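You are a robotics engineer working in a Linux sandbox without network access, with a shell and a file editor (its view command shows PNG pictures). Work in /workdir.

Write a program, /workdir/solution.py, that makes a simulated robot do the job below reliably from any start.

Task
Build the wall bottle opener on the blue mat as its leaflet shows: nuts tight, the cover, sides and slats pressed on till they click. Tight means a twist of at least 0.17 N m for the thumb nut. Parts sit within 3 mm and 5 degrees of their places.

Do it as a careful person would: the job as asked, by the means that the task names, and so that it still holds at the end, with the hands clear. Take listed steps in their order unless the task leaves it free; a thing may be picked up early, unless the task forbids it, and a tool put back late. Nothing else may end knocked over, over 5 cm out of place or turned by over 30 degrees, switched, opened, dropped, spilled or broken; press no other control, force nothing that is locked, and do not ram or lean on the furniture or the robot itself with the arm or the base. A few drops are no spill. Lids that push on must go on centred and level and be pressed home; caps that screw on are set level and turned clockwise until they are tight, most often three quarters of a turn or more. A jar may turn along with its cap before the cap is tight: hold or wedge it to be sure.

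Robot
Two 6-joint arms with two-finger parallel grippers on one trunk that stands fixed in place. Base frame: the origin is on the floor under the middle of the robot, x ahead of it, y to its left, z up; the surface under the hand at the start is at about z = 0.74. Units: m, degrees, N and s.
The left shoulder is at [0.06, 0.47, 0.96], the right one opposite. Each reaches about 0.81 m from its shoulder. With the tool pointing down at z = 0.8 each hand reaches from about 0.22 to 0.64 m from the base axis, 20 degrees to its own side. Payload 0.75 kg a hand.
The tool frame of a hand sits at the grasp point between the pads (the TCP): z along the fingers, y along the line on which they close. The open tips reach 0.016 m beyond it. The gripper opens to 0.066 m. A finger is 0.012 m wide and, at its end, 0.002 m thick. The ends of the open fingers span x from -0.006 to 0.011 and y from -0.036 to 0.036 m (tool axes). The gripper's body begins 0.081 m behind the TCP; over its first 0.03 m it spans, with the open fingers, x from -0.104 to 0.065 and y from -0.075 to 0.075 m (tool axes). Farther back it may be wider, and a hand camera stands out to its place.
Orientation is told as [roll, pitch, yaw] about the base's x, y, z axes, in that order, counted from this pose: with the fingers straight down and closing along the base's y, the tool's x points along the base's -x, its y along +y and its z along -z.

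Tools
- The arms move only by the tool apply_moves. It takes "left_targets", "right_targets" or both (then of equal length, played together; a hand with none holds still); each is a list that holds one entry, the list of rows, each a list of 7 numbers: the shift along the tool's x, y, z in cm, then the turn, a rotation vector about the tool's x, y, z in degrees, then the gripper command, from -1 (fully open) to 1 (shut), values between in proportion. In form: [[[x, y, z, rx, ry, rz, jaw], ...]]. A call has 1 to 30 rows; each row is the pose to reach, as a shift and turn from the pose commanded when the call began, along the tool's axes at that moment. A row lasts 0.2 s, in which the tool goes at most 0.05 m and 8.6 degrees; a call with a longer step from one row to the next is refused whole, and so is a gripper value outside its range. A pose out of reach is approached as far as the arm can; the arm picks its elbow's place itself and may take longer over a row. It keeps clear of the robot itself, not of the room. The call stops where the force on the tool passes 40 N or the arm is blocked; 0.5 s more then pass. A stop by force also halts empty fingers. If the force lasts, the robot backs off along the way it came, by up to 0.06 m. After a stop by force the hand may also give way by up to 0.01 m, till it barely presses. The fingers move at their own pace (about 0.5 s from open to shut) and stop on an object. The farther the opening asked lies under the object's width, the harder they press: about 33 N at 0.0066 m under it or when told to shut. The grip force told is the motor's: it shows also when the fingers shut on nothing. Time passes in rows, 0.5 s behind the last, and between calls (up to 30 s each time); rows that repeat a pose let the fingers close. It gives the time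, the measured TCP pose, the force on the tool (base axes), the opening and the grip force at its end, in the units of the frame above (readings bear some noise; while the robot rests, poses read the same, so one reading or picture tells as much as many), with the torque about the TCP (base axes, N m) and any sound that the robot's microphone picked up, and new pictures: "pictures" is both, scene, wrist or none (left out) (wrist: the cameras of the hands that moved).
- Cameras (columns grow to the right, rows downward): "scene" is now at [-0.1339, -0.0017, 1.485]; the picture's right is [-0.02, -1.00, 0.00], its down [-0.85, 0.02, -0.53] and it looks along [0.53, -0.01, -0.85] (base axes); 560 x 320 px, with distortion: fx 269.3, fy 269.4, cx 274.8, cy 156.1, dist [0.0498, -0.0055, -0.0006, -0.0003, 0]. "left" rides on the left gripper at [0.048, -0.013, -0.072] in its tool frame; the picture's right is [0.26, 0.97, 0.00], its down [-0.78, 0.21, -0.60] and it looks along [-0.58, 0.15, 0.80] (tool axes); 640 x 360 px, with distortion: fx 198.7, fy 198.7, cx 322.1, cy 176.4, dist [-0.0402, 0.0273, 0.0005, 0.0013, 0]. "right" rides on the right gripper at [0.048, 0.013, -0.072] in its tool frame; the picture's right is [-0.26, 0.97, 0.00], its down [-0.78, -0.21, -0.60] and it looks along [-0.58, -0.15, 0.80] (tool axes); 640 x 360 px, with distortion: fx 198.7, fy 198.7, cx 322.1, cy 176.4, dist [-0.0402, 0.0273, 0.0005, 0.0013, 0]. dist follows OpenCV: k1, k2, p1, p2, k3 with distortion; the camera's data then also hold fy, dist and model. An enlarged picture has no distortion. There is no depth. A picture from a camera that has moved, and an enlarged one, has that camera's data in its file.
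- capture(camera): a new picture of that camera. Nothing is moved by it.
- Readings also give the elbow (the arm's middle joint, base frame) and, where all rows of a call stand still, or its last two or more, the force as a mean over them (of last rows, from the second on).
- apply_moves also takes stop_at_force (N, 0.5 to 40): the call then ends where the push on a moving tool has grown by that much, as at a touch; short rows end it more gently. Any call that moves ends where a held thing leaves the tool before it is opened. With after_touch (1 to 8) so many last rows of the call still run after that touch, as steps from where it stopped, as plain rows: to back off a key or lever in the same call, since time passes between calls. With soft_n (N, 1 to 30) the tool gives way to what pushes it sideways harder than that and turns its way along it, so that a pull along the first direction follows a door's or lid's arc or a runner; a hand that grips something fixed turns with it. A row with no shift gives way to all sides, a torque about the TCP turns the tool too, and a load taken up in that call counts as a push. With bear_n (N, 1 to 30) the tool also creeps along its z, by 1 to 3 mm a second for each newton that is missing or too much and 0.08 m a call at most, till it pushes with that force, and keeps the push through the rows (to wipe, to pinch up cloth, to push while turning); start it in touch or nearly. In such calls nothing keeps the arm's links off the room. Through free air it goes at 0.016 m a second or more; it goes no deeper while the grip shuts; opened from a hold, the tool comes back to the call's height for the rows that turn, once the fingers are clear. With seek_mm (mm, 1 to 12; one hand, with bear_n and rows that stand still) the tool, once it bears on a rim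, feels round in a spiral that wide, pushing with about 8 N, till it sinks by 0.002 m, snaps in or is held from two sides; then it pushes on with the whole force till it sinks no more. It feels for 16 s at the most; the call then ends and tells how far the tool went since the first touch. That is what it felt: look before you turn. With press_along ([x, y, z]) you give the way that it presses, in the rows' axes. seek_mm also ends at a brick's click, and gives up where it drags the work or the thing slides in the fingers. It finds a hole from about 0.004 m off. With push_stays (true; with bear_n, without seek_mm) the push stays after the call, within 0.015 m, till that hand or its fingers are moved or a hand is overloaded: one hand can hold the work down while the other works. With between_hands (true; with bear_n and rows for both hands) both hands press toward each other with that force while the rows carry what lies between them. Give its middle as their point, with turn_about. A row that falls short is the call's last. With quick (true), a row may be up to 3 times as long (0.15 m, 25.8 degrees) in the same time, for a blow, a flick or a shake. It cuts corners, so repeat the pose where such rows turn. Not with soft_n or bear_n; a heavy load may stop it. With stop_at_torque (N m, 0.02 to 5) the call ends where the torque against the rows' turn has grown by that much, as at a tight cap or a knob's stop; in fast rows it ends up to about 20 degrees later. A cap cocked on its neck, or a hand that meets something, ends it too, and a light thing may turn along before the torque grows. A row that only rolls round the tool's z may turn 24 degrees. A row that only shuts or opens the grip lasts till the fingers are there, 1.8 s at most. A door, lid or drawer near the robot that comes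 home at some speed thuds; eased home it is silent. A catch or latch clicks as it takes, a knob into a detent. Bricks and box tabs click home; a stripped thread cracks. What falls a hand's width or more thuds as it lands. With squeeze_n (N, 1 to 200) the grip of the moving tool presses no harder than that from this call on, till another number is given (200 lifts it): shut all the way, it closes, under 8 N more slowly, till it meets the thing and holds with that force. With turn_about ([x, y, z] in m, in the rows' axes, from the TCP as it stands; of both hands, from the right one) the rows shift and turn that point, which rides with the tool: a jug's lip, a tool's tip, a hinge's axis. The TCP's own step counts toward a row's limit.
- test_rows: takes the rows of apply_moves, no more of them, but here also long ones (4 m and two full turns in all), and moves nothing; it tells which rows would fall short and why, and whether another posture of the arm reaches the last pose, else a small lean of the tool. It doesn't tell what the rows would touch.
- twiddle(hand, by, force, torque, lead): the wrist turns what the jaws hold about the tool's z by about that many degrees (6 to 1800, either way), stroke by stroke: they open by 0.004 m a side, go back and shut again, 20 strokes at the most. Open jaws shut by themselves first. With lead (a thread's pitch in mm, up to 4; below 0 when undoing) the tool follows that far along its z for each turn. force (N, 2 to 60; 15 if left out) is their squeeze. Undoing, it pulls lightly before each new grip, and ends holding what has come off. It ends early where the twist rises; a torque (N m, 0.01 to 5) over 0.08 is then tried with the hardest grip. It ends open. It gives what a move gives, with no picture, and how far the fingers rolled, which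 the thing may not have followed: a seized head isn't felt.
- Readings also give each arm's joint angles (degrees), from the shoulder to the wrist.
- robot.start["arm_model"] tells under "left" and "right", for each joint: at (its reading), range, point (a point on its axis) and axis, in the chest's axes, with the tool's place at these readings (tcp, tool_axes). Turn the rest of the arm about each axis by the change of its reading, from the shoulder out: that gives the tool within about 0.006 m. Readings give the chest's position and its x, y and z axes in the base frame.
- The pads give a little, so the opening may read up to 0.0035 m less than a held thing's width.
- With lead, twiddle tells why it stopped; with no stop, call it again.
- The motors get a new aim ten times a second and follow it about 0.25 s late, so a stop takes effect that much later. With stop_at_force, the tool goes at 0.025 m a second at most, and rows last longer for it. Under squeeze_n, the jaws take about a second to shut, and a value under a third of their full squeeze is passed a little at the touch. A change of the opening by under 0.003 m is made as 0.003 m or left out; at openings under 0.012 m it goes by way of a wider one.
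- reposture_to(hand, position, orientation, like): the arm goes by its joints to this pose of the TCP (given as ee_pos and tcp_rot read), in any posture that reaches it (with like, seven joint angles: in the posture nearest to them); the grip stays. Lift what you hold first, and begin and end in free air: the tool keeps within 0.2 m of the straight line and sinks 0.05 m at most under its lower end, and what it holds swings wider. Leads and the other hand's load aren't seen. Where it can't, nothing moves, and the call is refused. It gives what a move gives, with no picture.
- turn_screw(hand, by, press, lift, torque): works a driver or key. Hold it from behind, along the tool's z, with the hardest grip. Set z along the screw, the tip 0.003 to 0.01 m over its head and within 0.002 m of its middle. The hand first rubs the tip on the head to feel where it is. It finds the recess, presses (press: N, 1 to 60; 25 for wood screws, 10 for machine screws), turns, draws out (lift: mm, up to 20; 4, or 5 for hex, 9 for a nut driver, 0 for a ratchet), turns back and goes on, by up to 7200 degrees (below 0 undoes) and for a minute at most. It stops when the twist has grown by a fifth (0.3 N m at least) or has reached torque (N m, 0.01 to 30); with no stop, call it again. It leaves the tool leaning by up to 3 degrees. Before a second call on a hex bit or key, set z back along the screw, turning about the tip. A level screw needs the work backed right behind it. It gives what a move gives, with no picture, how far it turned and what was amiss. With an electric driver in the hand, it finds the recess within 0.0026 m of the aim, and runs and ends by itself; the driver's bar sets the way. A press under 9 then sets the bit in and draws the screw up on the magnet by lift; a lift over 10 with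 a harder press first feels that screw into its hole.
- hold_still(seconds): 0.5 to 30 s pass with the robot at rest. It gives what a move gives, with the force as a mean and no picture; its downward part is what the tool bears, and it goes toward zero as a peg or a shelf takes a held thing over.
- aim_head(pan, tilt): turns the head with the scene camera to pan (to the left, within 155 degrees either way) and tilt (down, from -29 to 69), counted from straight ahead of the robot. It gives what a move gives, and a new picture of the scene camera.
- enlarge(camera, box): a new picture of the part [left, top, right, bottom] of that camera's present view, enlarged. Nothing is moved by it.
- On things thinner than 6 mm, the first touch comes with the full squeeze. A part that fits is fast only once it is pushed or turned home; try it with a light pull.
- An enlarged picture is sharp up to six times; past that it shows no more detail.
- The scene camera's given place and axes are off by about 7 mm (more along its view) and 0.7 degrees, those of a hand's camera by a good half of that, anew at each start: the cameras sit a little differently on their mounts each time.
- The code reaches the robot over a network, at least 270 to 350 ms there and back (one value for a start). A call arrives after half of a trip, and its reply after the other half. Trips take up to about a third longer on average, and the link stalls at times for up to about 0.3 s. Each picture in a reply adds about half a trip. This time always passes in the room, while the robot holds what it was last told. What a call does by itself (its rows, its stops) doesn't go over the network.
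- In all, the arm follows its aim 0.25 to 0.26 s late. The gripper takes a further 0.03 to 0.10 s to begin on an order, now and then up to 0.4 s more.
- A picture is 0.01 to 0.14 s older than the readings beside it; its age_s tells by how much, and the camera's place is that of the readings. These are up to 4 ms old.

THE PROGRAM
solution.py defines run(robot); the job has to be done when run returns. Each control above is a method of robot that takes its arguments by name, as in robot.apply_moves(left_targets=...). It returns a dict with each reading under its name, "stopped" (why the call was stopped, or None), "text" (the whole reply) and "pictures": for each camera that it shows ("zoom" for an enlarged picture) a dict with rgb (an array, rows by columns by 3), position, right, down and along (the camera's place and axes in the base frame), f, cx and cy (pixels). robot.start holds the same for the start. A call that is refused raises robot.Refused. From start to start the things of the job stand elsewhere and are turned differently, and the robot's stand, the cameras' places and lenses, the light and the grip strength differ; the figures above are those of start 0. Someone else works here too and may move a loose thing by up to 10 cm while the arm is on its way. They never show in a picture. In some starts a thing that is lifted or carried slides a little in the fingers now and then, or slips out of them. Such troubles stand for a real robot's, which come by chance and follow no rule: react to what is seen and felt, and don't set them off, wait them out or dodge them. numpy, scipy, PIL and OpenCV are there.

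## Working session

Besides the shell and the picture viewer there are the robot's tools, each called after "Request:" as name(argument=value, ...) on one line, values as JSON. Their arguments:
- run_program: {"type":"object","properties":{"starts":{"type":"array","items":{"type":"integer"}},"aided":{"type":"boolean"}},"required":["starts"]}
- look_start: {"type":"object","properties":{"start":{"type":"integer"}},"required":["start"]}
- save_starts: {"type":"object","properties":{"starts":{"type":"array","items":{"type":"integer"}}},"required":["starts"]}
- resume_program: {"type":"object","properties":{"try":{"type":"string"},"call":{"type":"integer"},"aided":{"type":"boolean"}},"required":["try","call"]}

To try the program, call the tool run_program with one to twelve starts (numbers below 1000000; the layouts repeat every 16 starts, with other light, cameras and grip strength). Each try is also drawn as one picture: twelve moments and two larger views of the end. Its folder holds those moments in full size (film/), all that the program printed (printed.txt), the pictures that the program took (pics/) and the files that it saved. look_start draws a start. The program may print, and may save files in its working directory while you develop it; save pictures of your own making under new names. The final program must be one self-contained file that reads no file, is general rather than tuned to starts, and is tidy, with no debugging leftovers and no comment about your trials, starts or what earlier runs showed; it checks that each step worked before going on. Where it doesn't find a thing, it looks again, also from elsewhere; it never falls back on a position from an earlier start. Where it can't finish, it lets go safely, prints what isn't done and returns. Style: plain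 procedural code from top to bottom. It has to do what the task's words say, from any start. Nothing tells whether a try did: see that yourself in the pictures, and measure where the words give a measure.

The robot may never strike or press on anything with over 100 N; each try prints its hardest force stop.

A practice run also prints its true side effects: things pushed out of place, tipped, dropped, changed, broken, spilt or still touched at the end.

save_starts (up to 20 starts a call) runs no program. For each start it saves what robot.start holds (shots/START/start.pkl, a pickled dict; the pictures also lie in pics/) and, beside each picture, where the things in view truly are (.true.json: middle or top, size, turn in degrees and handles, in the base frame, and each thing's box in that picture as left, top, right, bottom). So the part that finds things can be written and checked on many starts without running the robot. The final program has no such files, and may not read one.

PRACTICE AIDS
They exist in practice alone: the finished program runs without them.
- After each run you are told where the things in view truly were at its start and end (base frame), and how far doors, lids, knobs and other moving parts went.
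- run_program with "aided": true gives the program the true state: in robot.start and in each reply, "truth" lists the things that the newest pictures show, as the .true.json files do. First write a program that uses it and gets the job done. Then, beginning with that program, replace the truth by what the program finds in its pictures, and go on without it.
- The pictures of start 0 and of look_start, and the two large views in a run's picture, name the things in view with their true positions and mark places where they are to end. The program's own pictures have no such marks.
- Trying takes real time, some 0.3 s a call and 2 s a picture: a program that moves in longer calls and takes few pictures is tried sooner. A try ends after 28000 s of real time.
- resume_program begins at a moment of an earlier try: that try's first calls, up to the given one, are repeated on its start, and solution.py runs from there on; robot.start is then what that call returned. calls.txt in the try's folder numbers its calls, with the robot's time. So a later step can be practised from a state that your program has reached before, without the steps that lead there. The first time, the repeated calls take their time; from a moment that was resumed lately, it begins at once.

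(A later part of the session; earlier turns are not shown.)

```bash
cd /workdir && cat src/e_plan.py
```

```text
# ---------------------------------------------------------------- planning grasps and ways

# Boxes round the right gripper's body in the tool's frame; the left one is its mirror image.
GRIPPER_BOXES = [(-28, 28, -75, 75, -112, -83), (-104, -28, -25, 25, -130, -83), (-28, 28, -32, 32, -200, -112),
                 (36, 60, 1, 25, -92, -68), (28, 64, -8, 32, -104, -84)]
ARM_RADIUS = 0.034
LEANS, ALL_LEANS = np.arange(-35, 66, 5) * DEG, np.arange(-180, 180, 5) * DEG
TURNS = range(0, 360, 10)
# Grasps of each part: places of the fingertips' middle (mm), turns of the closing line (degrees)
# and the width between the fingers (mm).
GRASPS = {
    'plinth': ([(x, 0, z) for x in range(-54, 55, 9) for z in (4, 7)], (0, 180), 52),
    'opener': ([(x, 0, z) for x in range(-48, 49, 8) for z in (2, 4.5)], (0, 180), 42),
    'nut': ([(0, 0, 12)], TURNS, 23.6),
    'slug': ([(0, 0, 12)], TURNS, 20),
    'cover': ([(0, 0, 11)], TURNS, 36),
    'bottom': ([(x, 0, 30) for x in range(-24, 25, 8)], (0, 180), 8),
    'side': ([(x, 0, 34) for x in range(-36, 37, 9)], (0, 180), 12),
    'slat': ([(0, y, z) for y in range(-30, 31, 10) for z in (3, 7)], (90, 270), 34),
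}
# How far over its place a part is let go where the fingers can't follow it all the way.
DROP = {'plinth': 0.005, 'opener': 0.007, 'slug': 0.004}
HOVER = 0.035
STROKE_OPENING, RIM_OPENING = 0.034, 0.031
KNOB = UP * 0.0145
# Grasps by which the board is dragged: a point on it, turns of the closing line and the width there.
HANDLES = {'inner stud': ((-0.045, 0, 0.033), TURNS, 0.0056), 'outer stud': ((-0.135, 0, 0.033), TURNS, 0.0056),
           'plinth': ((-0.1, 0, 0.028), (0, 180), 0.052), 'bottom': ((0.147, 0, 0.033), (90, 270), 0.008)}
# How far from the board's middle the mat's friction acts.
FRICTION_RADIUS = 0.15
# The cost above which a move isn't tried, and the cost of one more move.
COST_LIMIT, DETOUR = 14.0, 2.5


def things(job, *but):
    """Everything that stands on the table and whose place is known."""
    bodies = [job['bench'], job['surroundings'], job['board'], *[part for part in job['parts'] if part['state'] != 'held']]
    return [body for body in bodies if not any(body is other for other in but)]


def assembly(job):
    return [job['board'], *[part for part in job['parts'] if part['state'] == 'set']]


def surface_points(low, high, gap):
    axes = [np.linspace(a, b, int((b - a) / gap) + 2) for a, b in zip(low, high)]
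    points = np.stack(np.meshgrid(*axes), -1).reshape(-1, 3)
    return points[((points == low) | (points == high)).any(1)]


def gripper_points(hand, opening):
    """Points on the fingers and on the gripper's body, in the tool's frame."""
    tip, root = np.array(FINGER_HULLS[0]).reshape(2, 4, 3)
    rings = [tip + share * (root - tip) for share in np.linspace(0, 1, 9) ** 1.5]
    finger = np.vstack([*rings, *[(ring[:2] + ring[2:]) / 2 for ring in rings], FINGER_HULLS[1]]) * MM + (0, opening / 2, 0)
    body = np.vstack([surface_points(box[0::2], box[1::2], 22) for box in GRIPPER_BOXES]) * MM
    return np.vstack([finger, finger * (1, -1, 1)]), body * (1, -1 if hand == 'left' else 1, 1)


def placed(frames, points):
    return points @ np.swapaxes(frames[..., :3, :3], -1, -2) + frames[..., None, :3, 3]


def clearance(arm, grips, opening, obstacles, load=None):
    """The room left round the fingers, and round the rest of the arm, at each of these poses."""
    fingers, body = gripper_points(arm['hand'], opening)
    if load is not None:
        fingers = np.vstack([fingers, load])
    elbow = arm_at(arm['hand'], joints_for(arm, grips))[1]
    wrist = grips[:, :3, 3] - HAND * grips[:, :3, 2]
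    forearm = wrist[:, None] + np.linspace(0, 1, 10)[:, None] * (elbow - wrist)[:, None]
    rest = np.minimum(distance(placed(grips, body), obstacles, 0.03).min(1), distance(forearm, obstacles).min(1) - ARM_RADIUS)
    return distance(placed(grips, fingers), obstacles, 0.03).min(1), rest


def hand_pose(point, turn, lean, roll=0.0):
    """The tool's pose with its fingertips round a point. A lean above zero lowers the camera; a roll lowers one finger."""
    axes = about(2, turn) @ about(0, roll) @ DOWN @ about(1, -lean)
    return pose(axes, point - axes @ TIP)


def backed(grips, way):
    """The fingers' poses drawn back by this way, as nearly straight up as their faces allow."""
    up = UP - grips[..., :3, 1] * grips[..., 2:3, 1]
    return pose(place=way * up / np.linalg.norm(up, axis=-1, keepdims=True)) @ grips


def off_trunk(grips):
    body = grips[..., :3, 3] - 0.087 * grips[..., :3, 2]
    return (body[..., 0] > 0.262) | (body[..., 2] > 0.9)


def reach_costs(arm, grips):
    margin = np.minimum(*[joint_margin(joints_for(arm, raised(grips, height))) for height in (0, HOVER)])
    allowed = (margin > 0) & off_trunk(grips) & (grips[..., 2, 2] < -0.3)
    return np.where(allowed, 5 * np.exp(-np.abs(margin) / (5 * DEG)) + 8 * grips[..., 2, 1] ** 2, np.inf)


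def room_costs(arm, grips, opening, obstacles):
    fingers, rest = clearance(arm, np.vstack([grips, raised(grips, HOVER)]), opening, obstacles)
    room = np.minimum(fingers, rest / 2 - 0.001).reshape(2, -1).min(0)
    return np.where(room > 0, 5 * np.exp(-np.abs(room) / 0.002), np.inf)


def lean_cost(lean):
    return ((lean / DEG - 20) / 25) ** 2


def cheapest(arm, awkward, stages, limit):
    """The best row of poses, with one pose out of each stage's row: its cost and those poses.

    A stage is an array of rows of poses, the fingers' opening and the obstacles. Room is checked only
    for the leaders.
    """
    costs = [reach_costs(arm, stage[0]) for stage in stages]
    checked = [cost == np.inf for cost in costs]
    while True:
        total = awkward + sum(cost.min(1) for cost in costs)
        leaders = np.argsort(total)[:6]
        if total[leaders[0]] >= limit:
            return np.inf, None
        picks = [(leaders[0], cost[leaders[0]].argmin()) for cost in costs]
        if all(done[pick] for done, pick in zip(checked, picks)):
            return total[leaders[0]], [stage[0][pick] for stage, pick in zip(stages, picks)]
        for (poses, opening, obstacles), cost, done in zip(stages, costs, checked):
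            todo = np.zeros(cost.shape, bool)
            todo[leaders[:, None], np.argsort(cost[leaders], kind='stable')[:, :3]] = True
            todo &= ~done
            if todo.any():
                cost[todo] += room_costs(arm, poses[todo], opening, obstacles)
                done |= todo


def open_for(width):
    return min(FULL_OPENING, width + 0.014)


def grasp_families(part):
    """Sets of grasps of a part, each with its rows of poses that hold it alike, their costs, and the width between the fingers.

    The heavy opener tips in the fingers if it is held far from its middle. A fallen round part may be
    approached from any side, or be taken by its ends.
    """
    points, turns, width = GRASPS[part['kind']]
    fallen = part['kind'] in ROUND and not upright(part['pose'])
    rows = list(itertools.product(points, [turns] if part['kind'] in ROUND else [[turn] for turn in turns], ALL_LEANS if fallen else LEANS))
    grasps = np.array([hand_pose(np.array(point) * MM, np.array(row) * DEG, lean) for point, row, lean in rows])
    if not fallen:
        lever = 19 if part['kind'] == 'opener' else 28
        costs = [lean_cost(lean) + (np.hypot(*point[:2]) / lever) ** 2 + 0.5 * (point[2] - points[0][2]) for point, _, lean in rows]
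        return [(grasps, np.array(costs), width * MM)]
    middle = part['shape']['middle']
    by_ends = np.array([hand_pose(middle, np.array(turns) * DEG, 0, roll * DEG) for roll in (90, -90)])
    return [(grasps, np.zeros(len(rows)), width * MM), (by_ends, np.ones(2), 2 * middle[2])]


def plan_transfer(job, part, goal, obstacles, drop=0.0, limit=COST_LIMIT):
    """The cheapest way for one hand to take a part to a goal among these obstacles; or None.

    Where room is short, the wide open fingers take a round part off their middle and draw it in.
    """
    kind, best = part['kind'], None
    ends = np.array([goal @ flat(0, 0, 0, turn * DEG) for turn in range(0, 360, 360 if kind in ROUND else SYMMETRY[kind])])
    for grasps, awkward, width in grasp_families(part):
        awkward = awkward + CHANCE.uniform(0, min(job['failures'], 3), len(awkward))
        setting = (raised(ends @ grasps, drop), width + 0.008, obstacles)
        spare = (FULL_OPENING - width) / 2 - 0.004
        for aside, arm in itertools.product((0, spare, -spare) if kind in ROUND else (0,), job['arms']):
            opening = open_for(width + 2 * abs(aside))
            taking = (part['pose'] @ grasps @ flat(0, aside, 0), opening, things(job, part))
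            cost, poses = cheapest(arm, awkward + 4 * (aside != 0), [taking, setting], limit)
            if poses is not None:
                grasp, limit = invert(part['pose']) @ poses[0], cost
                best = {'cost': cost, 'arm': arm, 'part': part, 'grasp': grasp, 'width': width, 'opening': opening,
                        'goal': raised(poses[1], -drop) @ flat(0, aside, 0) @ invert(grasp)}
    return best


def handles(job):
    """Where the fingers can hold the board as far as it is built."""
    kinds = [body['kind'] for body in assembly(job)]
    return [HANDLES[kind] for kind in ('plinth', 'bottom') if kind in kinds] or [HANDLES['inner stud'], HANDLES['outer stud']]


def dragged(job, point, shift):
    """The board's pose after one of its points was dragged along the table by this shift."""
    frame, step = job['board']['pose'], np.r_[shift[:2], 0] / 4
    for _ in range(4):
        lever = frame[:3, :3] @ (point[0], point[1], 0)
        turn = np.cross(lever, step) / (FRICTION_RADIUS ** 2 + lever @ lever)
        frame = twisted(frame, np.r_[step, turn], frame[:3, 3] + lever)
    return frame


def with_board_at(job, frame):
    """The job as it will be with the board at this pose."""
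    change, built = frame @ invert(job['board']['pose']), [id(body) for body in assembly(job)]
    parts = [dict(part, pose=change @ part['pose']) if id(part) in built else part for part in job['parts']]
    return dict(job, board=dict(job['board'], pose=frame), parts=parts)


def has_room(job, goal):
    """Whether the board can slide to this pose: on the mat for the most part, and clear of the tray and the loose parts."""
    board = job['board']
    now, then = [carry(invert(job['bench']['pose']) @ frame, board['shape']['corners'][:8])[:, :2] for frame in (board['pose'], goal)]
    inside = (then >= np.minimum(now.min(0), (-0.091, -0.232))) & (then <= np.maximum(now.max(0), (0.115, 0.232)))
    loose = [carry(part['pose'], surface_points(*part['shape']['solids'][0][1:], 0.01)) for part in job['parts'] if part['state'] == 'loose']
    way = [dict(board, pose=frame) for frame in between(board['pose'], goal, 0.01)]
    return inside.all() and not (loose and distance(np.vstack(loose), way).min() < 0.004)


def plan_slide(job, handle, goal, limit=COST_LIMIT):
    """The cheapest way to drag the board to this pose by a handle; or None."""
    (point, turns, width), board, best = handle, job['board'], None
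    rows = list(itertools.product(turns, LEANS))
    grasps = np.array([[hand_pose(np.array(point), turn * DEG, lean)] for turn, lean in rows])
    stages = [(frame @ grasps, open_for(width), things(with_board_at(job, frame))) for frame in (board['pose'], goal)]
    for arm in job['arms']:
        cost, poses = cheapest(arm, np.array([lean_cost(lean) for _, lean in rows]), stages, limit)
        if poses is not None:
            grasp, limit = invert(board['pose']) @ poses[0], cost
            best = {'move': 'slide', 'cost': cost, 'arm': arm, 'part': board, 'grasp': grasp, 'width': width,
                    'opening': open_for(width), 'goal': goal}
    return best


def plan_centring(job):
    """The slide that brings the board nearest to lying straight on the mat's middle; None if none helps much."""
    board, corners = job['board'], job['board']['shape']['corners'][:8]
    across = invert(job['bench']['pose']) @ board['pose']
    centred = job['bench']['pose'] @ flat(0, 0, 0.002, np.sign(across[1, 0]) * np.pi / 2)

    def astray(frame):
        return np.sqrt(((carry(frame, corners) - carry(centred, corners)) ** 2).sum(1).mean())
    best, least = None, astray(board['pose']) - 0.004
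    for handle, share, aside in itertools.product(handles(job), (1, 0.5), (0, -0.012, 0.012)):
        point = np.array(handle[0])
        goal = dragged(job, point, share * (carry(centred, point + (0, aside, 0)) - carry(board['pose'], point)))
        plan = astray(goal) < least and has_room(job, goal) and plan_slide(job, handle, goal, 0.7 * COST_LIMIT)
        if plan and astray(goal) + plan['cost'] * MM < least:
            best, least = plan, astray(goal) + plan['cost'] * MM
    return best


def plan_room(job, part):
    """The slide of the board that makes room for the fingers round a part beside it; or None."""
    shifts = sorted(itertools.product((0, -0.015, 0.015), (0, -0.025, 0.025)), key=size)[1:]
    beside = distance(carry(part['pose'], part['shape']['corners']), [job['board']]).min() < 0.02
    for shift, handle in itertools.product(shifts, handles(job)) if beside else []:
        goal = dragged(job, handle[0], np.array(shift))
        then = with_board_at(job, goal)
        plan = has_room(job, goal) and plan_slide(job, handle, goal)
        if plan and plan_transfer(then, part, part['pose'], things(then, part), 0, 1.6 * COST_LIMIT):
            return plan
    return None


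def rests(job, part):
    """Free places where the part can be put down."""
    if part['kind'] in ROUND:
        spots = [('board', flat(u, 0, 0.02)) for u in (0.06, 0.085, 0.11)]
        spots += [('bench', flat(x, -0.232, 0)) for x in np.arange(-0.24, 0.05, 0.04)]
        spots += [('bench', flat(x, y, 0.004)) for x in (-0.22, -0.13) for y in (-0.1, 0.08, 0.145)]
    elif part['kind'] in SLOTTED:
        spots = [('bench', slot) for slot in SLOTS]
    else:
        yaws = np.array({'slat': [0], 'plinth': [90], 'opener': [90, -90]}[part['kind']]) * DEG
        spots = [('bench', flat(x, y, 0.012, yaw)) for x in (-0.22, -0.175, -0.13) for y in (0.145, 0.125) for yaw in yaws]
        spots += [('bench', flat(-0.175, y, 0.012, yaw + np.pi / 2)) for y in (-0.175, -0.14, -0.105) for yaw in yaws]
    others = [body for body in things(job, part) if body['kind'] in GRASPS]
    points = surface_points(part['shape']['corners'].min(0), part['shape']['corners'].max(0), 0.01)
    frames = [job[body]['pose'] @ spot for body, spot in spots]
    return [frame for frame in frames if distance(carry(frame, points), others).min() > 0.012
            and all(size(frame[:3, 3] - blocked) > 0.01 for blocked in job['blocked rests'])]


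def plan_fit(job, part, place, limit):
    """The next move that brings a part to its place: straight there, or first to a rest from where a
    hand can do that better. None if there is none within the limit."""
    goal, drop = job['board']['pose'] @ place, DROP.get(part['kind'], 0)
    without = dict(job, parts=[other for other in job['parts'] if other is not part])
    best = plan_transfer(job, part, goal, things(without), drop, limit)
    if best is not None:
        best, limit = dict(best, move='fit'), best['cost']
    for rest in rests(job, part) if limit > DETOUR else []:
        then = plan_transfer(without, dict(part, pose=rest), goal, things(without), drop, limit - DETOUR)
        plan = then and plan_transfer(job, part, rest, things(without), 0, 2 * (limit - DETOUR - then['cost']))
        if plan is not None:
            limit = DETOUR + then['cost'] + plan['cost'] / 2
            best = dict(plan, move='rest', cost=limit)
    return best


def plan_righting(job, part):
    """The next move that helps to stand a fallen round part up; or None.

    From its head it is laid on its side. From its side it is stood up, or else laid where that can be done.
    """
    without = dict(job, parts=[other for other in job['parts'] if other is not part])
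    obstacles, stands, best, limit = things(without), rests(job, part), None, 2.5 * COST_LIMIT
    sides = [(flat(*rest[:3, 3], yaw * DEG) @ lying(part['kind'], 90), rest) for rest in stands[:6] for yaw in range(0, 360, 30)]
    on_head = part['pose'][2, 2] < -0.5
    for goal, stand in [(rest, None) for rest in stands if not on_head] + sides:
        extra = 0 if stand is None else 2 * DETOUR
        if stand is not None and limit > extra:
            then = plan_transfer(without, dict(part, pose=goal), stand, obstacles, 0, min(limit - extra, 2 * DETOUR))
            extra += then['cost'] if then else 2 * DETOUR if on_head else np.inf
        plan = limit > extra and plan_transfer(job, part, goal, obstacles, 0, limit - extra)
        if plan:
            best, limit = dict(plan, move='rest'), plan['cost'] + extra
    return best


def rim_grasps(job, arm, nut, guesses):
    """Poses that hold a nut's knob with one finger lower than the other, and the least margin that each leaves.

    A guess is a turn, a lean, a roll, and a shift of the fingers along their x and their z.
    """
    centre, axis = carry(nut['pose'], KNOB), nut['pose'][:3, 2]
    grips = hand_pose(centre, *guesses.T[:3]) @ pose(place=np.insert(guesses[:, 3:], 1, 0, axis=1))
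    slant = grips[:, :3, 1] @ axis
    rim = 0.0118 * (grips[:, :3, 1] - np.outer(slant, axis)) / np.sqrt(1 - slant ** 2)[:, None]
    flanks = np.stack([side * rim + height * axis for side in (1, -1) for height in np.linspace(-0.0065, 0.0065, 5)], 1)
    across, _, along = placed(invert(grips), centre + flanks).T
    on_pads = np.minimum(0.016 - along, 0.006 + 0.2 * (0.016 - along) - np.abs(across)).reshape(2, 5, -1).max(1).min(0)
    both = np.array([grips, backed(grips, HOVER)])
    margins = np.minimum(on_pads, (joint_margin(joints_for(arm, both)).min(0) / DEG + 2.3) * 0.003)
    near = (margins > -0.002) & (np.abs(slant) < 0.68)
    fingers, rest = clearance(arm, both[:, near].reshape(-1, 4, 4), RIM_OPENING, things(job, nut))
    margins[near] = np.minimum(margins[near], np.minimum(2 * fingers + 0.003, rest / 2 + 0.005).reshape(2, -1).min(0))
    return grips, np.where(near, margins, -1)


def plan_fetch(job, nut):
    """A way to bring a nut that no level grasp reaches to a rest, with one finger lower than the other; or None."""
    best, least, as_it_lies = None, 0, lying('nut', np.arccos(np.clip(nut['pose'][2, 2], -1, 1)) / DEG)
    places = [flat(*rest[:3, 3], yaw * DEG) @ as_it_lies for rest in rests(job, nut) for yaw in range(0, 360, 60)]
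    for arm, side in itertools.product(job['arms'], (1, -1)):
        low = np.array([0, -60 * DEG, (26 * side - 16) * DEG, -0.005, -0.004])
        high = np.array([360 * DEG, 65 * DEG, (26 * side + 16) * DEG, 0.005, 0.01])
        guesses = CHANCE.uniform(low, high, (20000, 5))
        for scatter in (6, 4, 3, 2, 1, 1):
            guesses = guesses[np.argsort(-rim_grasps(job, arm, nut, guesses)[1])[:25]]
            near = CHANCE.normal(np.repeat(guesses, 16, axis=0), scatter * np.array([DEG, DEG, DEG, 0.3 * MM, 0.3 * MM]))
            guesses = np.vstack([guesses, np.clip(near, low, high)])
        grips, margins = rim_grasps(job, arm, nut, guesses)
        grasp = invert(nut['pose']) @ grips[margins.argmax()]
        width = 0.0236 * size(grasp[:2, 1]) + 0.013 * abs(grasp[2, 1])
        rest = best_rest(arm, dict(nut, grip=invert(grasp), width=width), places, things(job, nut))
        if margins.max() > least and rest is not None:
            least = margins.max()
            best = {'move': 'rest', 'cost': least, 'arm': arm, 'part': nut, 'grasp': grasp, 'width': width,
                    'opening': RIM_OPENING, 'goal': rest, 'any hold': True}
    return best


def plan_step(job, kind, place):
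    """The next move toward this step; or None. Where the place is hard to reach, it slides the board.

    Of two nuts the harder one is fetched first, while there is more room round it. A part that lies
    in the way at the place goes before any other. After failures, more awkward moves are allowed.
    """
    parts, limit = [], COST_LIMIT + job['failures'] / 2
    for part in job['parts']:
        if part['kind'] == kind and part['state'] == 'loose':
            reached = plan_transfer(job, part, part['pose'], things(job, part), 0, 1.6 * COST_LIMIT)
            if reached and (kind not in ROUND or upright(part['pose'])):
                parts.append(part)
            elif plan := reached and plan_righting(job, part) or kind == 'nut' and plan_fetch(job, part):
                return plan
            elif plan := not reached and plan_room(job, part):
                return plan
    spot = carry(job['board']['pose'] @ place, SHAPES[kind]['middle'])
    parts = [part for part in parts if size(middle_of(part) - spot) < 0.04] or parts
    plans = sorted(filter(None, (plan_fit(job, part, place, limit) for part in parts)), key=lambda plan: plan['cost'])
    if kind == 'nut' and plans and not job['failures']:
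        return next((plan for plan in plans if plan['part'].get('came from') is not None), plans[-1])
    best, limit = (plans[0], plans[0]['cost']) if plans else (None, limit)
    shifts = itertools.product((-0.04, -0.033, -0.026, -0.018, -0.01, 0), (0, -0.02, 0.02, -0.04, 0.04, -0.06, 0.06))
    for shift, handle, part in itertools.product(sorted(shifts, key=size)[1:], handles(job), parts):
        extra, goal = 1.6 * DETOUR + size(shift) / 0.03, dragged(job, handle[0], np.array(shift))
        plan = limit > extra and has_room(job, goal) and plan_slide(job, handle, goal, 4 * (limit - extra))
        then = plan and plan_fit(with_board_at(job, goal), part, place, limit - extra - plan['cost'] / 4)
        if then:
            best, limit = plan, extra + then['cost'] + plan['cost'] / 4
    return best or plan_centring(job)


def best_rest(arm, part, places, obstacles):
    """The one of these places at which a hand can best put down a part that it holds; or None."""
    turns = np.arange(0, 360, SYMMETRY[part['kind']]) * DEG
    grips = np.reshape([place @ flat(0, 0, 0, turns) @ invert(part['grip']) for place in places], (-1, len(turns), 4, 4))
    far = np.array([size(place[:3, 3] - part['pose'][:3, 3]) for place in places]) / 0.15
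    for spare, limit in ((0.024, COST_LIMIT), (0.008, 3 * COST_LIMIT)):
        poses = places and cheapest(arm, far, [(raised(grips, 0.002), part['width'] + spare, obstacles)], limit)[1]
        if poses:
            return raised(poses[0], -0.002) @ part['grip']
    return None


def plan_touch(job, point):
    """The arm and the pose with which shut fingertips come best to this point; or None."""
    leans = LEANS[np.abs(LEANS) < 36 * DEG]
    grips = np.array([hand_pose(point, np.array(TURNS) * DEG, lean) for lean in leans])
    plans = [(*cheapest(arm, (leans / (15 * DEG)) ** 2, [(grips, 0, things(job))], COST_LIMIT), arm) for arm in job['arms']]
    _, poses, arm = min(plans, key=lambda plan: plan[0])
    return poses and (arm, poses[0])


def nut_centre(job, nut):
    return carry(job['board']['pose'] @ nut['place'], UP * 0.016)


def plan_stroke(job, nut):
    """The arm, the turns and the lean of a long and easy clockwise stroke round a nut on its stud; or None."""
    turns, best, limit = -np.array(TURNS) * DEG, None, COST_LIMIT
    for arm, lean in itertools.product(job['arms'], LEANS[LEANS > 0]):
        grips = hand_pose(nut_centre(job, nut), turns, lean)
        costs = reach_costs(arm, grips) + lean_cost(lean)
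        some = costs < limit
        if some.any():
            costs[some] += room_costs(arm, grips[some], STROKE_OPENING, things(job, nut))
        joints = joints_for(arm, grips)
        costs[np.abs(joints - np.roll(joints, 1, axis=0)).max(1) > 40 * DEG] = np.inf
        for first, span in itertools.product(range(len(grips)), (3, 6, 9, 12, 15)):
            cost = costs[(first + np.arange(span + 1)) % len(grips)].max() + 30 / span
            if cost < limit:
                best, limit = (arm, turns[first] - np.arange(0, 10 * span + 1, 7.5) * DEG, lean), cost
    return best


def stretch(arm, first, last):
    """Closely spaced joint readings from first to last, without the first."""
    twist = difference(*arm_at(arm['hand'], np.array([first, last]))[0])
    count = int(np.ceil(max(size(twist[:3]) / 0.025, np.abs(last - first).max() / (5 * DEG))))
    return np.linspace(first, last, count + 1)[1:]


def plan_way(job, arm, goal):
    """Joint readings that lead to the goal's clear of everything, round one corner near each end; or None."""
    ends = np.array([arm['joints'], goal])
    load = None if arm['held'] is None else carry(arm['held']['grip'], arm['held']['shape']['corners'])

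    def room_at(path):
        grips = true_tool(arm, path, arm['error']) @ arm['fingers']
        room = np.minimum(*clearance(arm, grips, arm['opening'], things(job), load))
        return np.where(off_trunk(grips), room, -1), grips[:, :3, 3]
    end_rooms, end_places = room_at(ends)

    def lack(first, last):
        """By how much the way misses the room that is asked, which grows with the distance from both ends."""
        path = stretch(arm, first, last)
        if not len(path):
            return 0
        rooms, places = room_at(path)
        asked = (0.8 * end_rooms + 0.15 * np.linalg.norm(places[:, None] - end_places, axis=2)).min(1)
        return max(0, (np.minimum(asked, 0.022) - rooms).max()) if rooms.min() > min(0, end_rooms.min() - 0.001) else 1
    lifts = np.array([(0, -lift - fold, fold, 0, 0, 0) for fold in (0, 12, 30) for lift in (0, 4, 8, 13, 20, 28)])
    swerves = CHANCE.normal((0, -20, 8, 0, 0, 0), (12, 12, 18, 20, 20, 25), (40, 6))
    best, least = None, 0.008
    for shifts, count in ((lifts[:1], 1), (lifts, 40), (swerves, 80)):
        corners = []
        for end in ends:
            low, high = np.minimum(JOINT_RANGE[0] + 2 * DEG, end), np.maximum(JOINT_RANGE[1] - 2 * DEG, end)
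            corners.append([(lack(corner, end), corner) for corner in np.clip(end + shifts * DEG, low, high)])
        pairs = [(max(a[0], b[0]), size(a[1] - ends[0]) + size(b[1] - ends[1]), a[1], b[1]) for a, b in itertools.product(*corners)]
        for worst, _, first, last in sorted(pairs, key=lambda pair: pair[0] * 300 + pair[1])[:count]:
            worst = worst if worst >= least else max(worst, lack(first, last))
            if worst < least:
                least = worst
                best = np.vstack([stretch(arm, *part) for part in ((ends[0], first), (first, last), (last, goal))] + [goal])
            if least == 0:
                return best
    return best
```

```bash
cd /workdir && ls runs/047_start170/pics | grep png | tail -n 40 | tr '\n' ' '; cat mont.py; python3 mont.py /tmp/m.jpg 4 0.6 0.7 $(ls runs/047_start170/pics/*zoom.png | tail -n 17 | head -n 16)
```

```text
381_left.png 382_zoom.png 386_left.png 387_zoom.png 398_left.png 399_zoom.png 405_right.png 406_zoom.png 422_right.png 423_zoom.png 440_right.png 441_zoom.png 458_right.png 459_zoom.png 476_right.png 477_zoom.png 493_right.png 494_zoom.png 511_right.png 512_zoom.png 529_right.png 530_zoom.png 547_right.png 548_zoom.png 557_right.png 558_zoom.png 566_right.png 567_zoom.png 575_right.png 576_zoom.png 579_right.png 580_zoom.png 588_right.png 589_zoom.png 595_right.png 596_zoom.png 603_right.png 604_zoom.png 610_right.png 611_zoom.png import sys,cv2,numpy as np
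def mont(files,out,cols=2,scale=1.0,gamma=1.0):
    ims=[]
    for f in files:
        im=cv2.imread(f) if isinstance(f,str) else f
        if scale!=1: im=cv2.resize(im,None,fx=scale,fy=scale,interpolation=cv2.INTER_CUBIC if scale>1 else cv2.INTER_AREA)
        if gamma!=1: im=(255*(im/255.)**gamma).astype(np.uint8)
        if isinstance(f,str): cv2.putText(im,f.split('/')[-1][:-4],(4,14),0,0.45,(0,255,0),1)
        ims.append(im)
    h=max(i.shape[0] for i in ims);w=max(i.shape[1] for i in ims)
    rows=(len(ims)+cols-1)//cols
    M=np.zeros((rows*h,cols*w,3),np.uint8)
    for k,i in enumerate(ims):
        M[k//cols*h:k//cols*h+i.shape[0],k%cols*w:k%cols*w+i.shape[1]]=i
    cv2.imwrite(out,M)
if __name__=='__main__':
    mont(sys.argv[5:],sys.argv[1],int(sys.argv[2]),float(sys.argv[3]),float(sys.argv[4]))
```

View /tmp/m.jpg

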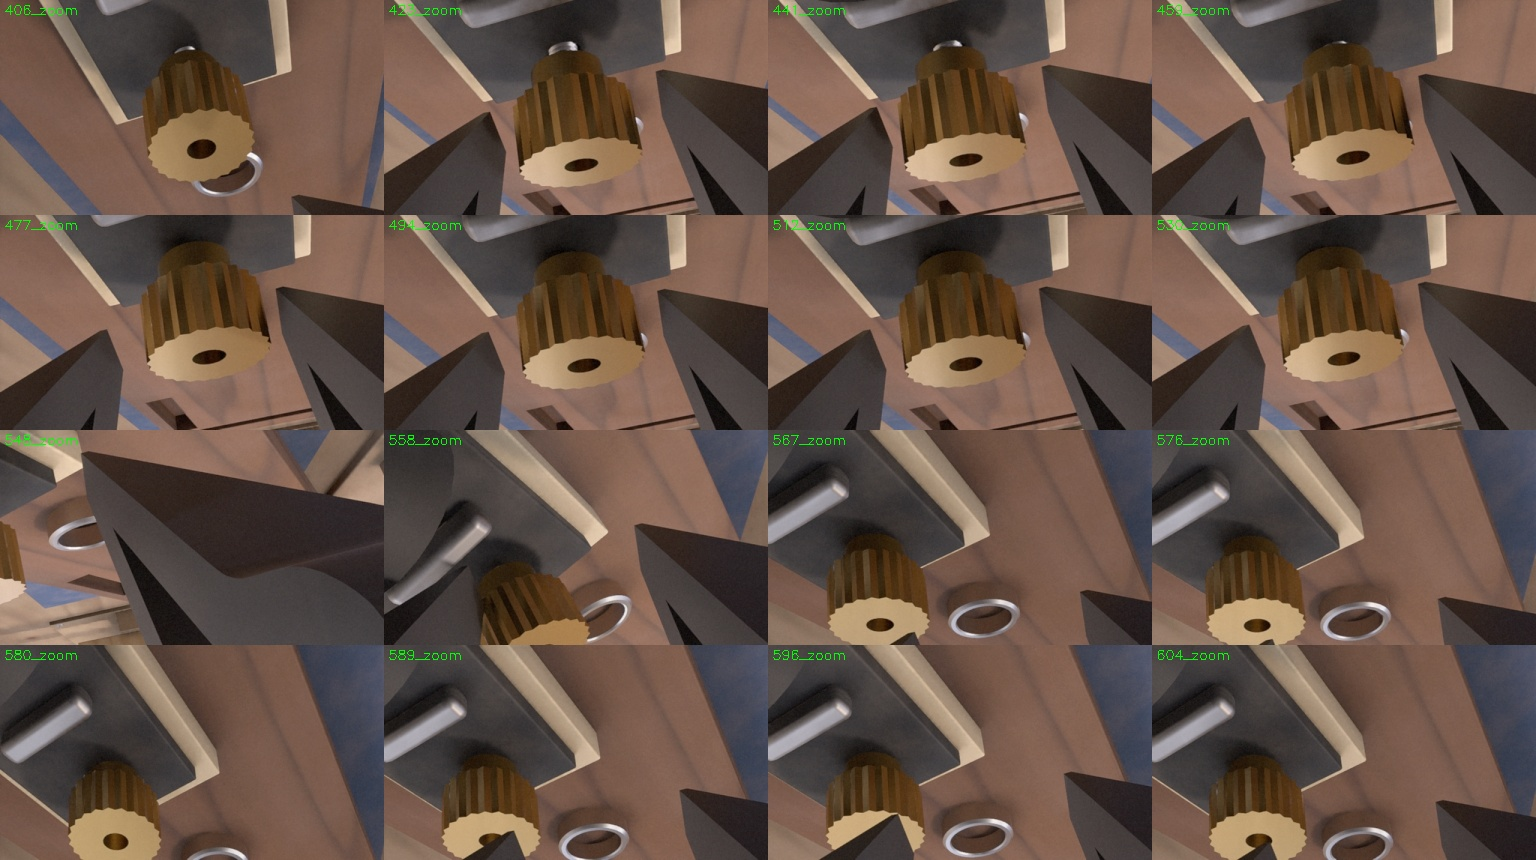

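```bash
cd /workdir && cat src/d_arms.py
```

```text
# ---------------------------------------------------------------- the arms

DOWN = np.diag([-1.0, 1.0, -1.0])
FLANGE = about(1, np.pi / 2)
SHOULDERS = {'left': np.array([0.06, 0.47, 0.96]), 'right': np.array([0.06, -0.47, 0.96])}
UPPER_ARM, FOREARM, HAND = np.array([0.05955, 0, 0.3]), 0.3, 0.19974
FULL_OPENING = 0.066
TIP = np.array([0, 0, 0.013])
JOINT_RANGE = np.array([(-170, -40, 24, -168, 10, -170), (170, 68, 160, 168, 120, 170)]) * DEG
# How far each joint's command leads its reading when it turns backward and forward.
PLAY = np.array([(-0.3, -2.0, -1.1, -0.15, -0.25, -0.3), (0.33, -0.55, -0.15, 0.25, 0.15, 0.3)]) * DEG
STIFFNESS = np.array([100, 230, 265, 67, 70, 20])
# An arm's errors: joint offsets, sag, the shoulder's place, and a lasting and a passing twist of the tool.
ERROR_SIZES = np.r_[np.array([1.5, 1.5, 1.5, 2.5, 2, 1.5, 0.4, 0.4, 0.6]) * DEG, 0.018, 0.013, 0.004,
                    [0.005] * 3, [0.6 * DEG] * 3, [0.0012] * 3, [0.25 * DEG] * 3]


def arm_at(hand, joints):
    """The tool's pose and the elbow's place at these joint angles."""
    waist, shoulder, elbow, roll, pitch, twist = np.moveaxis(joints, -1, 0)
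    fore = about(2, waist) @ about(1, shoulder + elbow - np.pi / 2)
    last = fore @ about(0, roll) @ about(1, pitch) @ about(0, twist)
    middle = SHOULDERS[hand] + about(2, waist) @ about(1, shoulder) @ UPPER_ARM
    return pose(last @ FLANGE, middle + FOREARM * fore[..., 0] + HAND * last[..., 0]), middle


def joints_at(hand, tool):
    x, y, z = np.moveaxis(tool[..., :3, 3] - HAND * tool[..., :3, 2] - SHOULDERS[hand], -1, 0)
    upper, span = size(UPPER_ARM), np.sqrt(x * x + y * y + z * z)
    waist, slope = np.arctan2(y, x), np.arctan2(np.hypot(x, y), z)
    rise, drop = [np.arccos(np.clip((a * a + span ** 2 - b * b) / (2 * a * span), -1, 1)) for a, b in ((upper, FOREARM), (FOREARM, upper))]
    shoulder = slope - rise - np.arctan2(UPPER_ARM[0], UPPER_ARM[2])
    wrist = about(1, np.pi / 2 - slope - drop) @ about(2, -waist) @ tool[..., :3, :3] @ FLANGE.T
    return np.stack([waist, shoulder, slope + drop - shoulder, np.arctan2(wrist[..., 1, 0], -wrist[..., 2, 0]),
                     np.arccos(np.clip(wrist[..., 0, 0], -1, 1)), np.arctan2(wrist[..., 0, 1], wrist[..., 0, 2])], -1)


def joint_errors(joints, error):
    _, shoulder, elbow, roll, pitch, _ = np.moveaxis(joints, -1, 0)
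    fore = shoulder + elbow
    levers = np.stack([np.sin(shoulder) + np.sin(fore) - 1.5, np.sin(fore) - 0.9, np.sin(fore + pitch * np.cos(roll)) / 2], -1)
    return error[:6] + (2 * levers * error[6:9]) @ np.eye(6)[[1, 2, 4]]


def tool_error(error):
    return twisted(np.eye(4), error[12:18] + error[18:])


def true_tool(arm, joints, error):
    """Where the tool that carries the camera truly is at these readings."""
    return pose(place=error[9:12]) @ arm_at(arm['hand'], joints + joint_errors(joints, error))[0] @ tool_error(error)


def grip_pose(arm):
    return true_tool(arm, arm['joints'], arm['error']) @ arm['fingers']


def joints_for(arm, grip):
    """The readings at which the fingers truly have this pose."""
    error = arm['error']
    true = joints_at(arm['hand'], pose(place=-error[9:12]) @ grip @ invert(tool_error(error) @ arm['fingers']))
    joints = true
    for _ in range(3):
        joints = true - joint_errors(joints, error)
    return joints


def joint_margin(joints):
    return np.minimum(joints - JOINT_RANGE[0], JOINT_RANGE[1] - joints).min(-1)


def read_pose(reply, hand):
    turn = Rotation.from_euler('xyz', reply[hand + '_tcp_rot'], degrees=True).as_matrix()
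    return pose(turn @ DOWN, reply[hand + '_ee_pos'])


def make_arm(robot, hand):
    tool, camera = read_pose(robot.start, hand), picture_of(robot.start['pictures'][hand])
    return {'robot': robot, 'hand': hand, 'aim': tool, 'joints': joints_at(hand, tool), 'seen at': joints_at(hand, tool),
            'angles': robot.start[hand + '_joint angles'], 'opening': FULL_OPENING, 'gap': FULL_OPENING, 'play': PLAY.copy(),
            'error': np.zeros(24), 'doubt': np.diag(ERROR_SIZES ** 2), 'camera': camera, 'mount': invert(tool) @ camera['pose'],
            'fingers': np.eye(4), 'held': None, 'clicked': False, 'adrift': False}


def note(arm, reply):
    hand = arm['hand']
    arm.update(joints=joints_at(hand, read_pose(reply, hand)), gap=reply[hand + '_finger_gap'], angles=reply[hand + '_joint angles'])
    arm['clicked'] |= 'snap' in str(reply.get('heard'))
    if reply['stopped'] or any('out of reach' in key for key in reply):
        arm['aim'] = arm_at(hand, arm['joints'] + PLAY.mean(0))[0]
        arm.update(target=arm['joints'], adrift=True)
    return reply


def send(arm, aims, **options):
    """Runs the rows that lead through these commanded poses."""
    jaw = float(np.clip(1 - 2 * arm['opening'] / FULL_OPENING, -1, 1))
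    steps = invert(arm['aim']) @ np.array(aims)
    turns = Rotation.from_matrix(steps[:, :3, :3]).as_rotvec(degrees=True)
    rows = np.column_stack([steps[:, :3, 3] * 100, turns, np.full(len(steps), jaw)]).tolist()
    reply = arm['robot'].apply_moves(**{arm['hand'] + '_targets': [rows]}, **options)
    arm['aim'] = aims[-1]
    return note(arm, reply)


def between(start, end, step, turn=6 * DEG):
    """Poses along the straight way from start to end, without the start."""
    twist = difference(start, end)
    count = int(max(size(twist[:3]) / step, size(twist[3:]) / turn)) + 1
    return [twisted(start, twist * (k + 1) / count) for k in range(count)]


def follow(arm, path, free=True, **options):
    """Moves through a list of joint readings, with each joint's command leading by its play.

    In free air the play is measured anew on the way. Returns the last reply.
    """
    if free and arm['adrift']:
        regain_aim(arm)
    before = arm['joints'] if free else arm['target']
    travel = np.diff([before, *path], axis=0)
    share = np.clip(0.5 + travel * len(path) / (0.2 * DEG), 0, 1)
    aims, last = [], arm['aim']
    for goal in arm_at(arm['hand'], np.array(path) + arm['play'][0] + share * np.diff(arm['play'], axis=0))[0]:
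        aims += between(last, goal, 0.045, (20 if options.get('quick') else 8.4) * DEG)
        last = goal
    arm['target'] = path[-1]
    count = 10 if options.get('quick') else 21
    for first in range(0, len(aims), count):
        reply = send(arm, aims[first:first + count], **options)
        if reply['stopped']:
            return reply
    if free:
        lead = joints_at(arm['hand'], arm['aim']) - arm['joints']
        turned = np.abs(arm['joints'] - before) > 0.2 * DEG
        excess = lead - arm['play'][0] - share[-1] * (arm['play'][1] - arm['play'][0])
        arm['play'] = np.clip(arm['play'] + 0.25 * turned * excess, PLAY - 0.6 * DEG, PLAY + 0.6 * DEG)
    return reply


def move(arm, goal, step=0.005):
    """Takes the fingers straight to this pose."""
    return follow(arm, joints_for(arm, np.array(between(grip_pose(arm), goal, step))))


def bear(arm, goal, force, rows=4, pull=(0, 0)):
    """Leads the fingers to this pose while they push down on what they touch, and pull it along the table."""
    joints = joints_for(arm, goal)
    tips = placed(arm_at(arm['hand'], joints + 1e-5 * np.eye(7, 6))[0], TIP[None])[:, 0]
    target = joints + (tips[:6] - tips[6]) / 1e-5 @ (*pull, -force) / STIFFNESS
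    return follow(arm, np.linspace(arm['target'], target, rows + 1)[1:], free=False)


def set_opening(arm, opening, **options):
    arm['opening'] = opening
    return send(arm, [arm['aim']] * 2, **options)


def reposture(arm, joints):
    """Goes to these readings by the robot's own way, after which its commanded pose is known."""
    aim = arm_at(arm['hand'], joints + arm['play'].mean(0))[0]
    angles = Rotation.from_matrix(aim[:3, :3] @ DOWN).as_euler('xyz', degrees=True)
    reply = arm['robot'].reposture_to(hand=arm['hand'], position=aim[:3, 3].tolist(), orientation=angles.tolist(),
                                      like=list(arm['angles']))
    arm.update(aim=aim, target=joints, adrift=False)
    return note(arm, reply)


def regain_aim(arm):
    """Sets the commanded pose, which a stop leaves unknown, to where the arm stands. If refused, it stays unknown."""
    with contextlib.suppress(arm['robot'].Refused):
        reposture(arm, arm['joints'])


def age_errors(arm):
    """Forgets the passing part of the arm's error as far as it has moved since its last picture."""
    kept = 0.97 * np.exp(-size((arm['joints'] - arm['seen at']) * (1, 1, 1, 0.4, 0.4, 0.3)) / (25 * DEG))
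    scale = np.r_[np.ones(18), np.full(6, kept)]
    arm['error'] = arm['error'] * scale
    arm['doubt'] = arm['doubt'] * np.outer(scale, scale) + np.diag((1 - scale ** 2) * ERROR_SIZES ** 2)
    arm['seen at'] = arm['joints']


def tool_mover(arm, members, extra):
    """What rides on the tool, with the doubt that the arm's errors leave, and an extra share of their first doubt."""
    tool = true_tool(arm, arm['joints'], arm['error'])
    slopes = np.column_stack([difference(tool, true_tool(arm, arm['joints'], arm['error'] + 1e-5 * unit)) for unit in np.eye(24)]) / 1e-5
    prior = arm['doubt'] + np.diag((extra * ERROR_SIZES) ** 2)
    return dict(mover(members, np.linalg.cholesky(slopes @ prior @ slopes.T), tool[:3, 3]), slopes=slopes, prior=prior)


def learn_errors(arm, group):
    """Takes over what a fit has shown about the tool's pose."""
    gain = group['prior'] @ group['slopes'].T @ np.linalg.inv(group['twists']).T
    arm['error'] = arm['error'] + gain @ group['moved']
    arm['doubt'] = group['prior'] - gain @ (np.eye(6) - group['doubt']) @ gain.T
```

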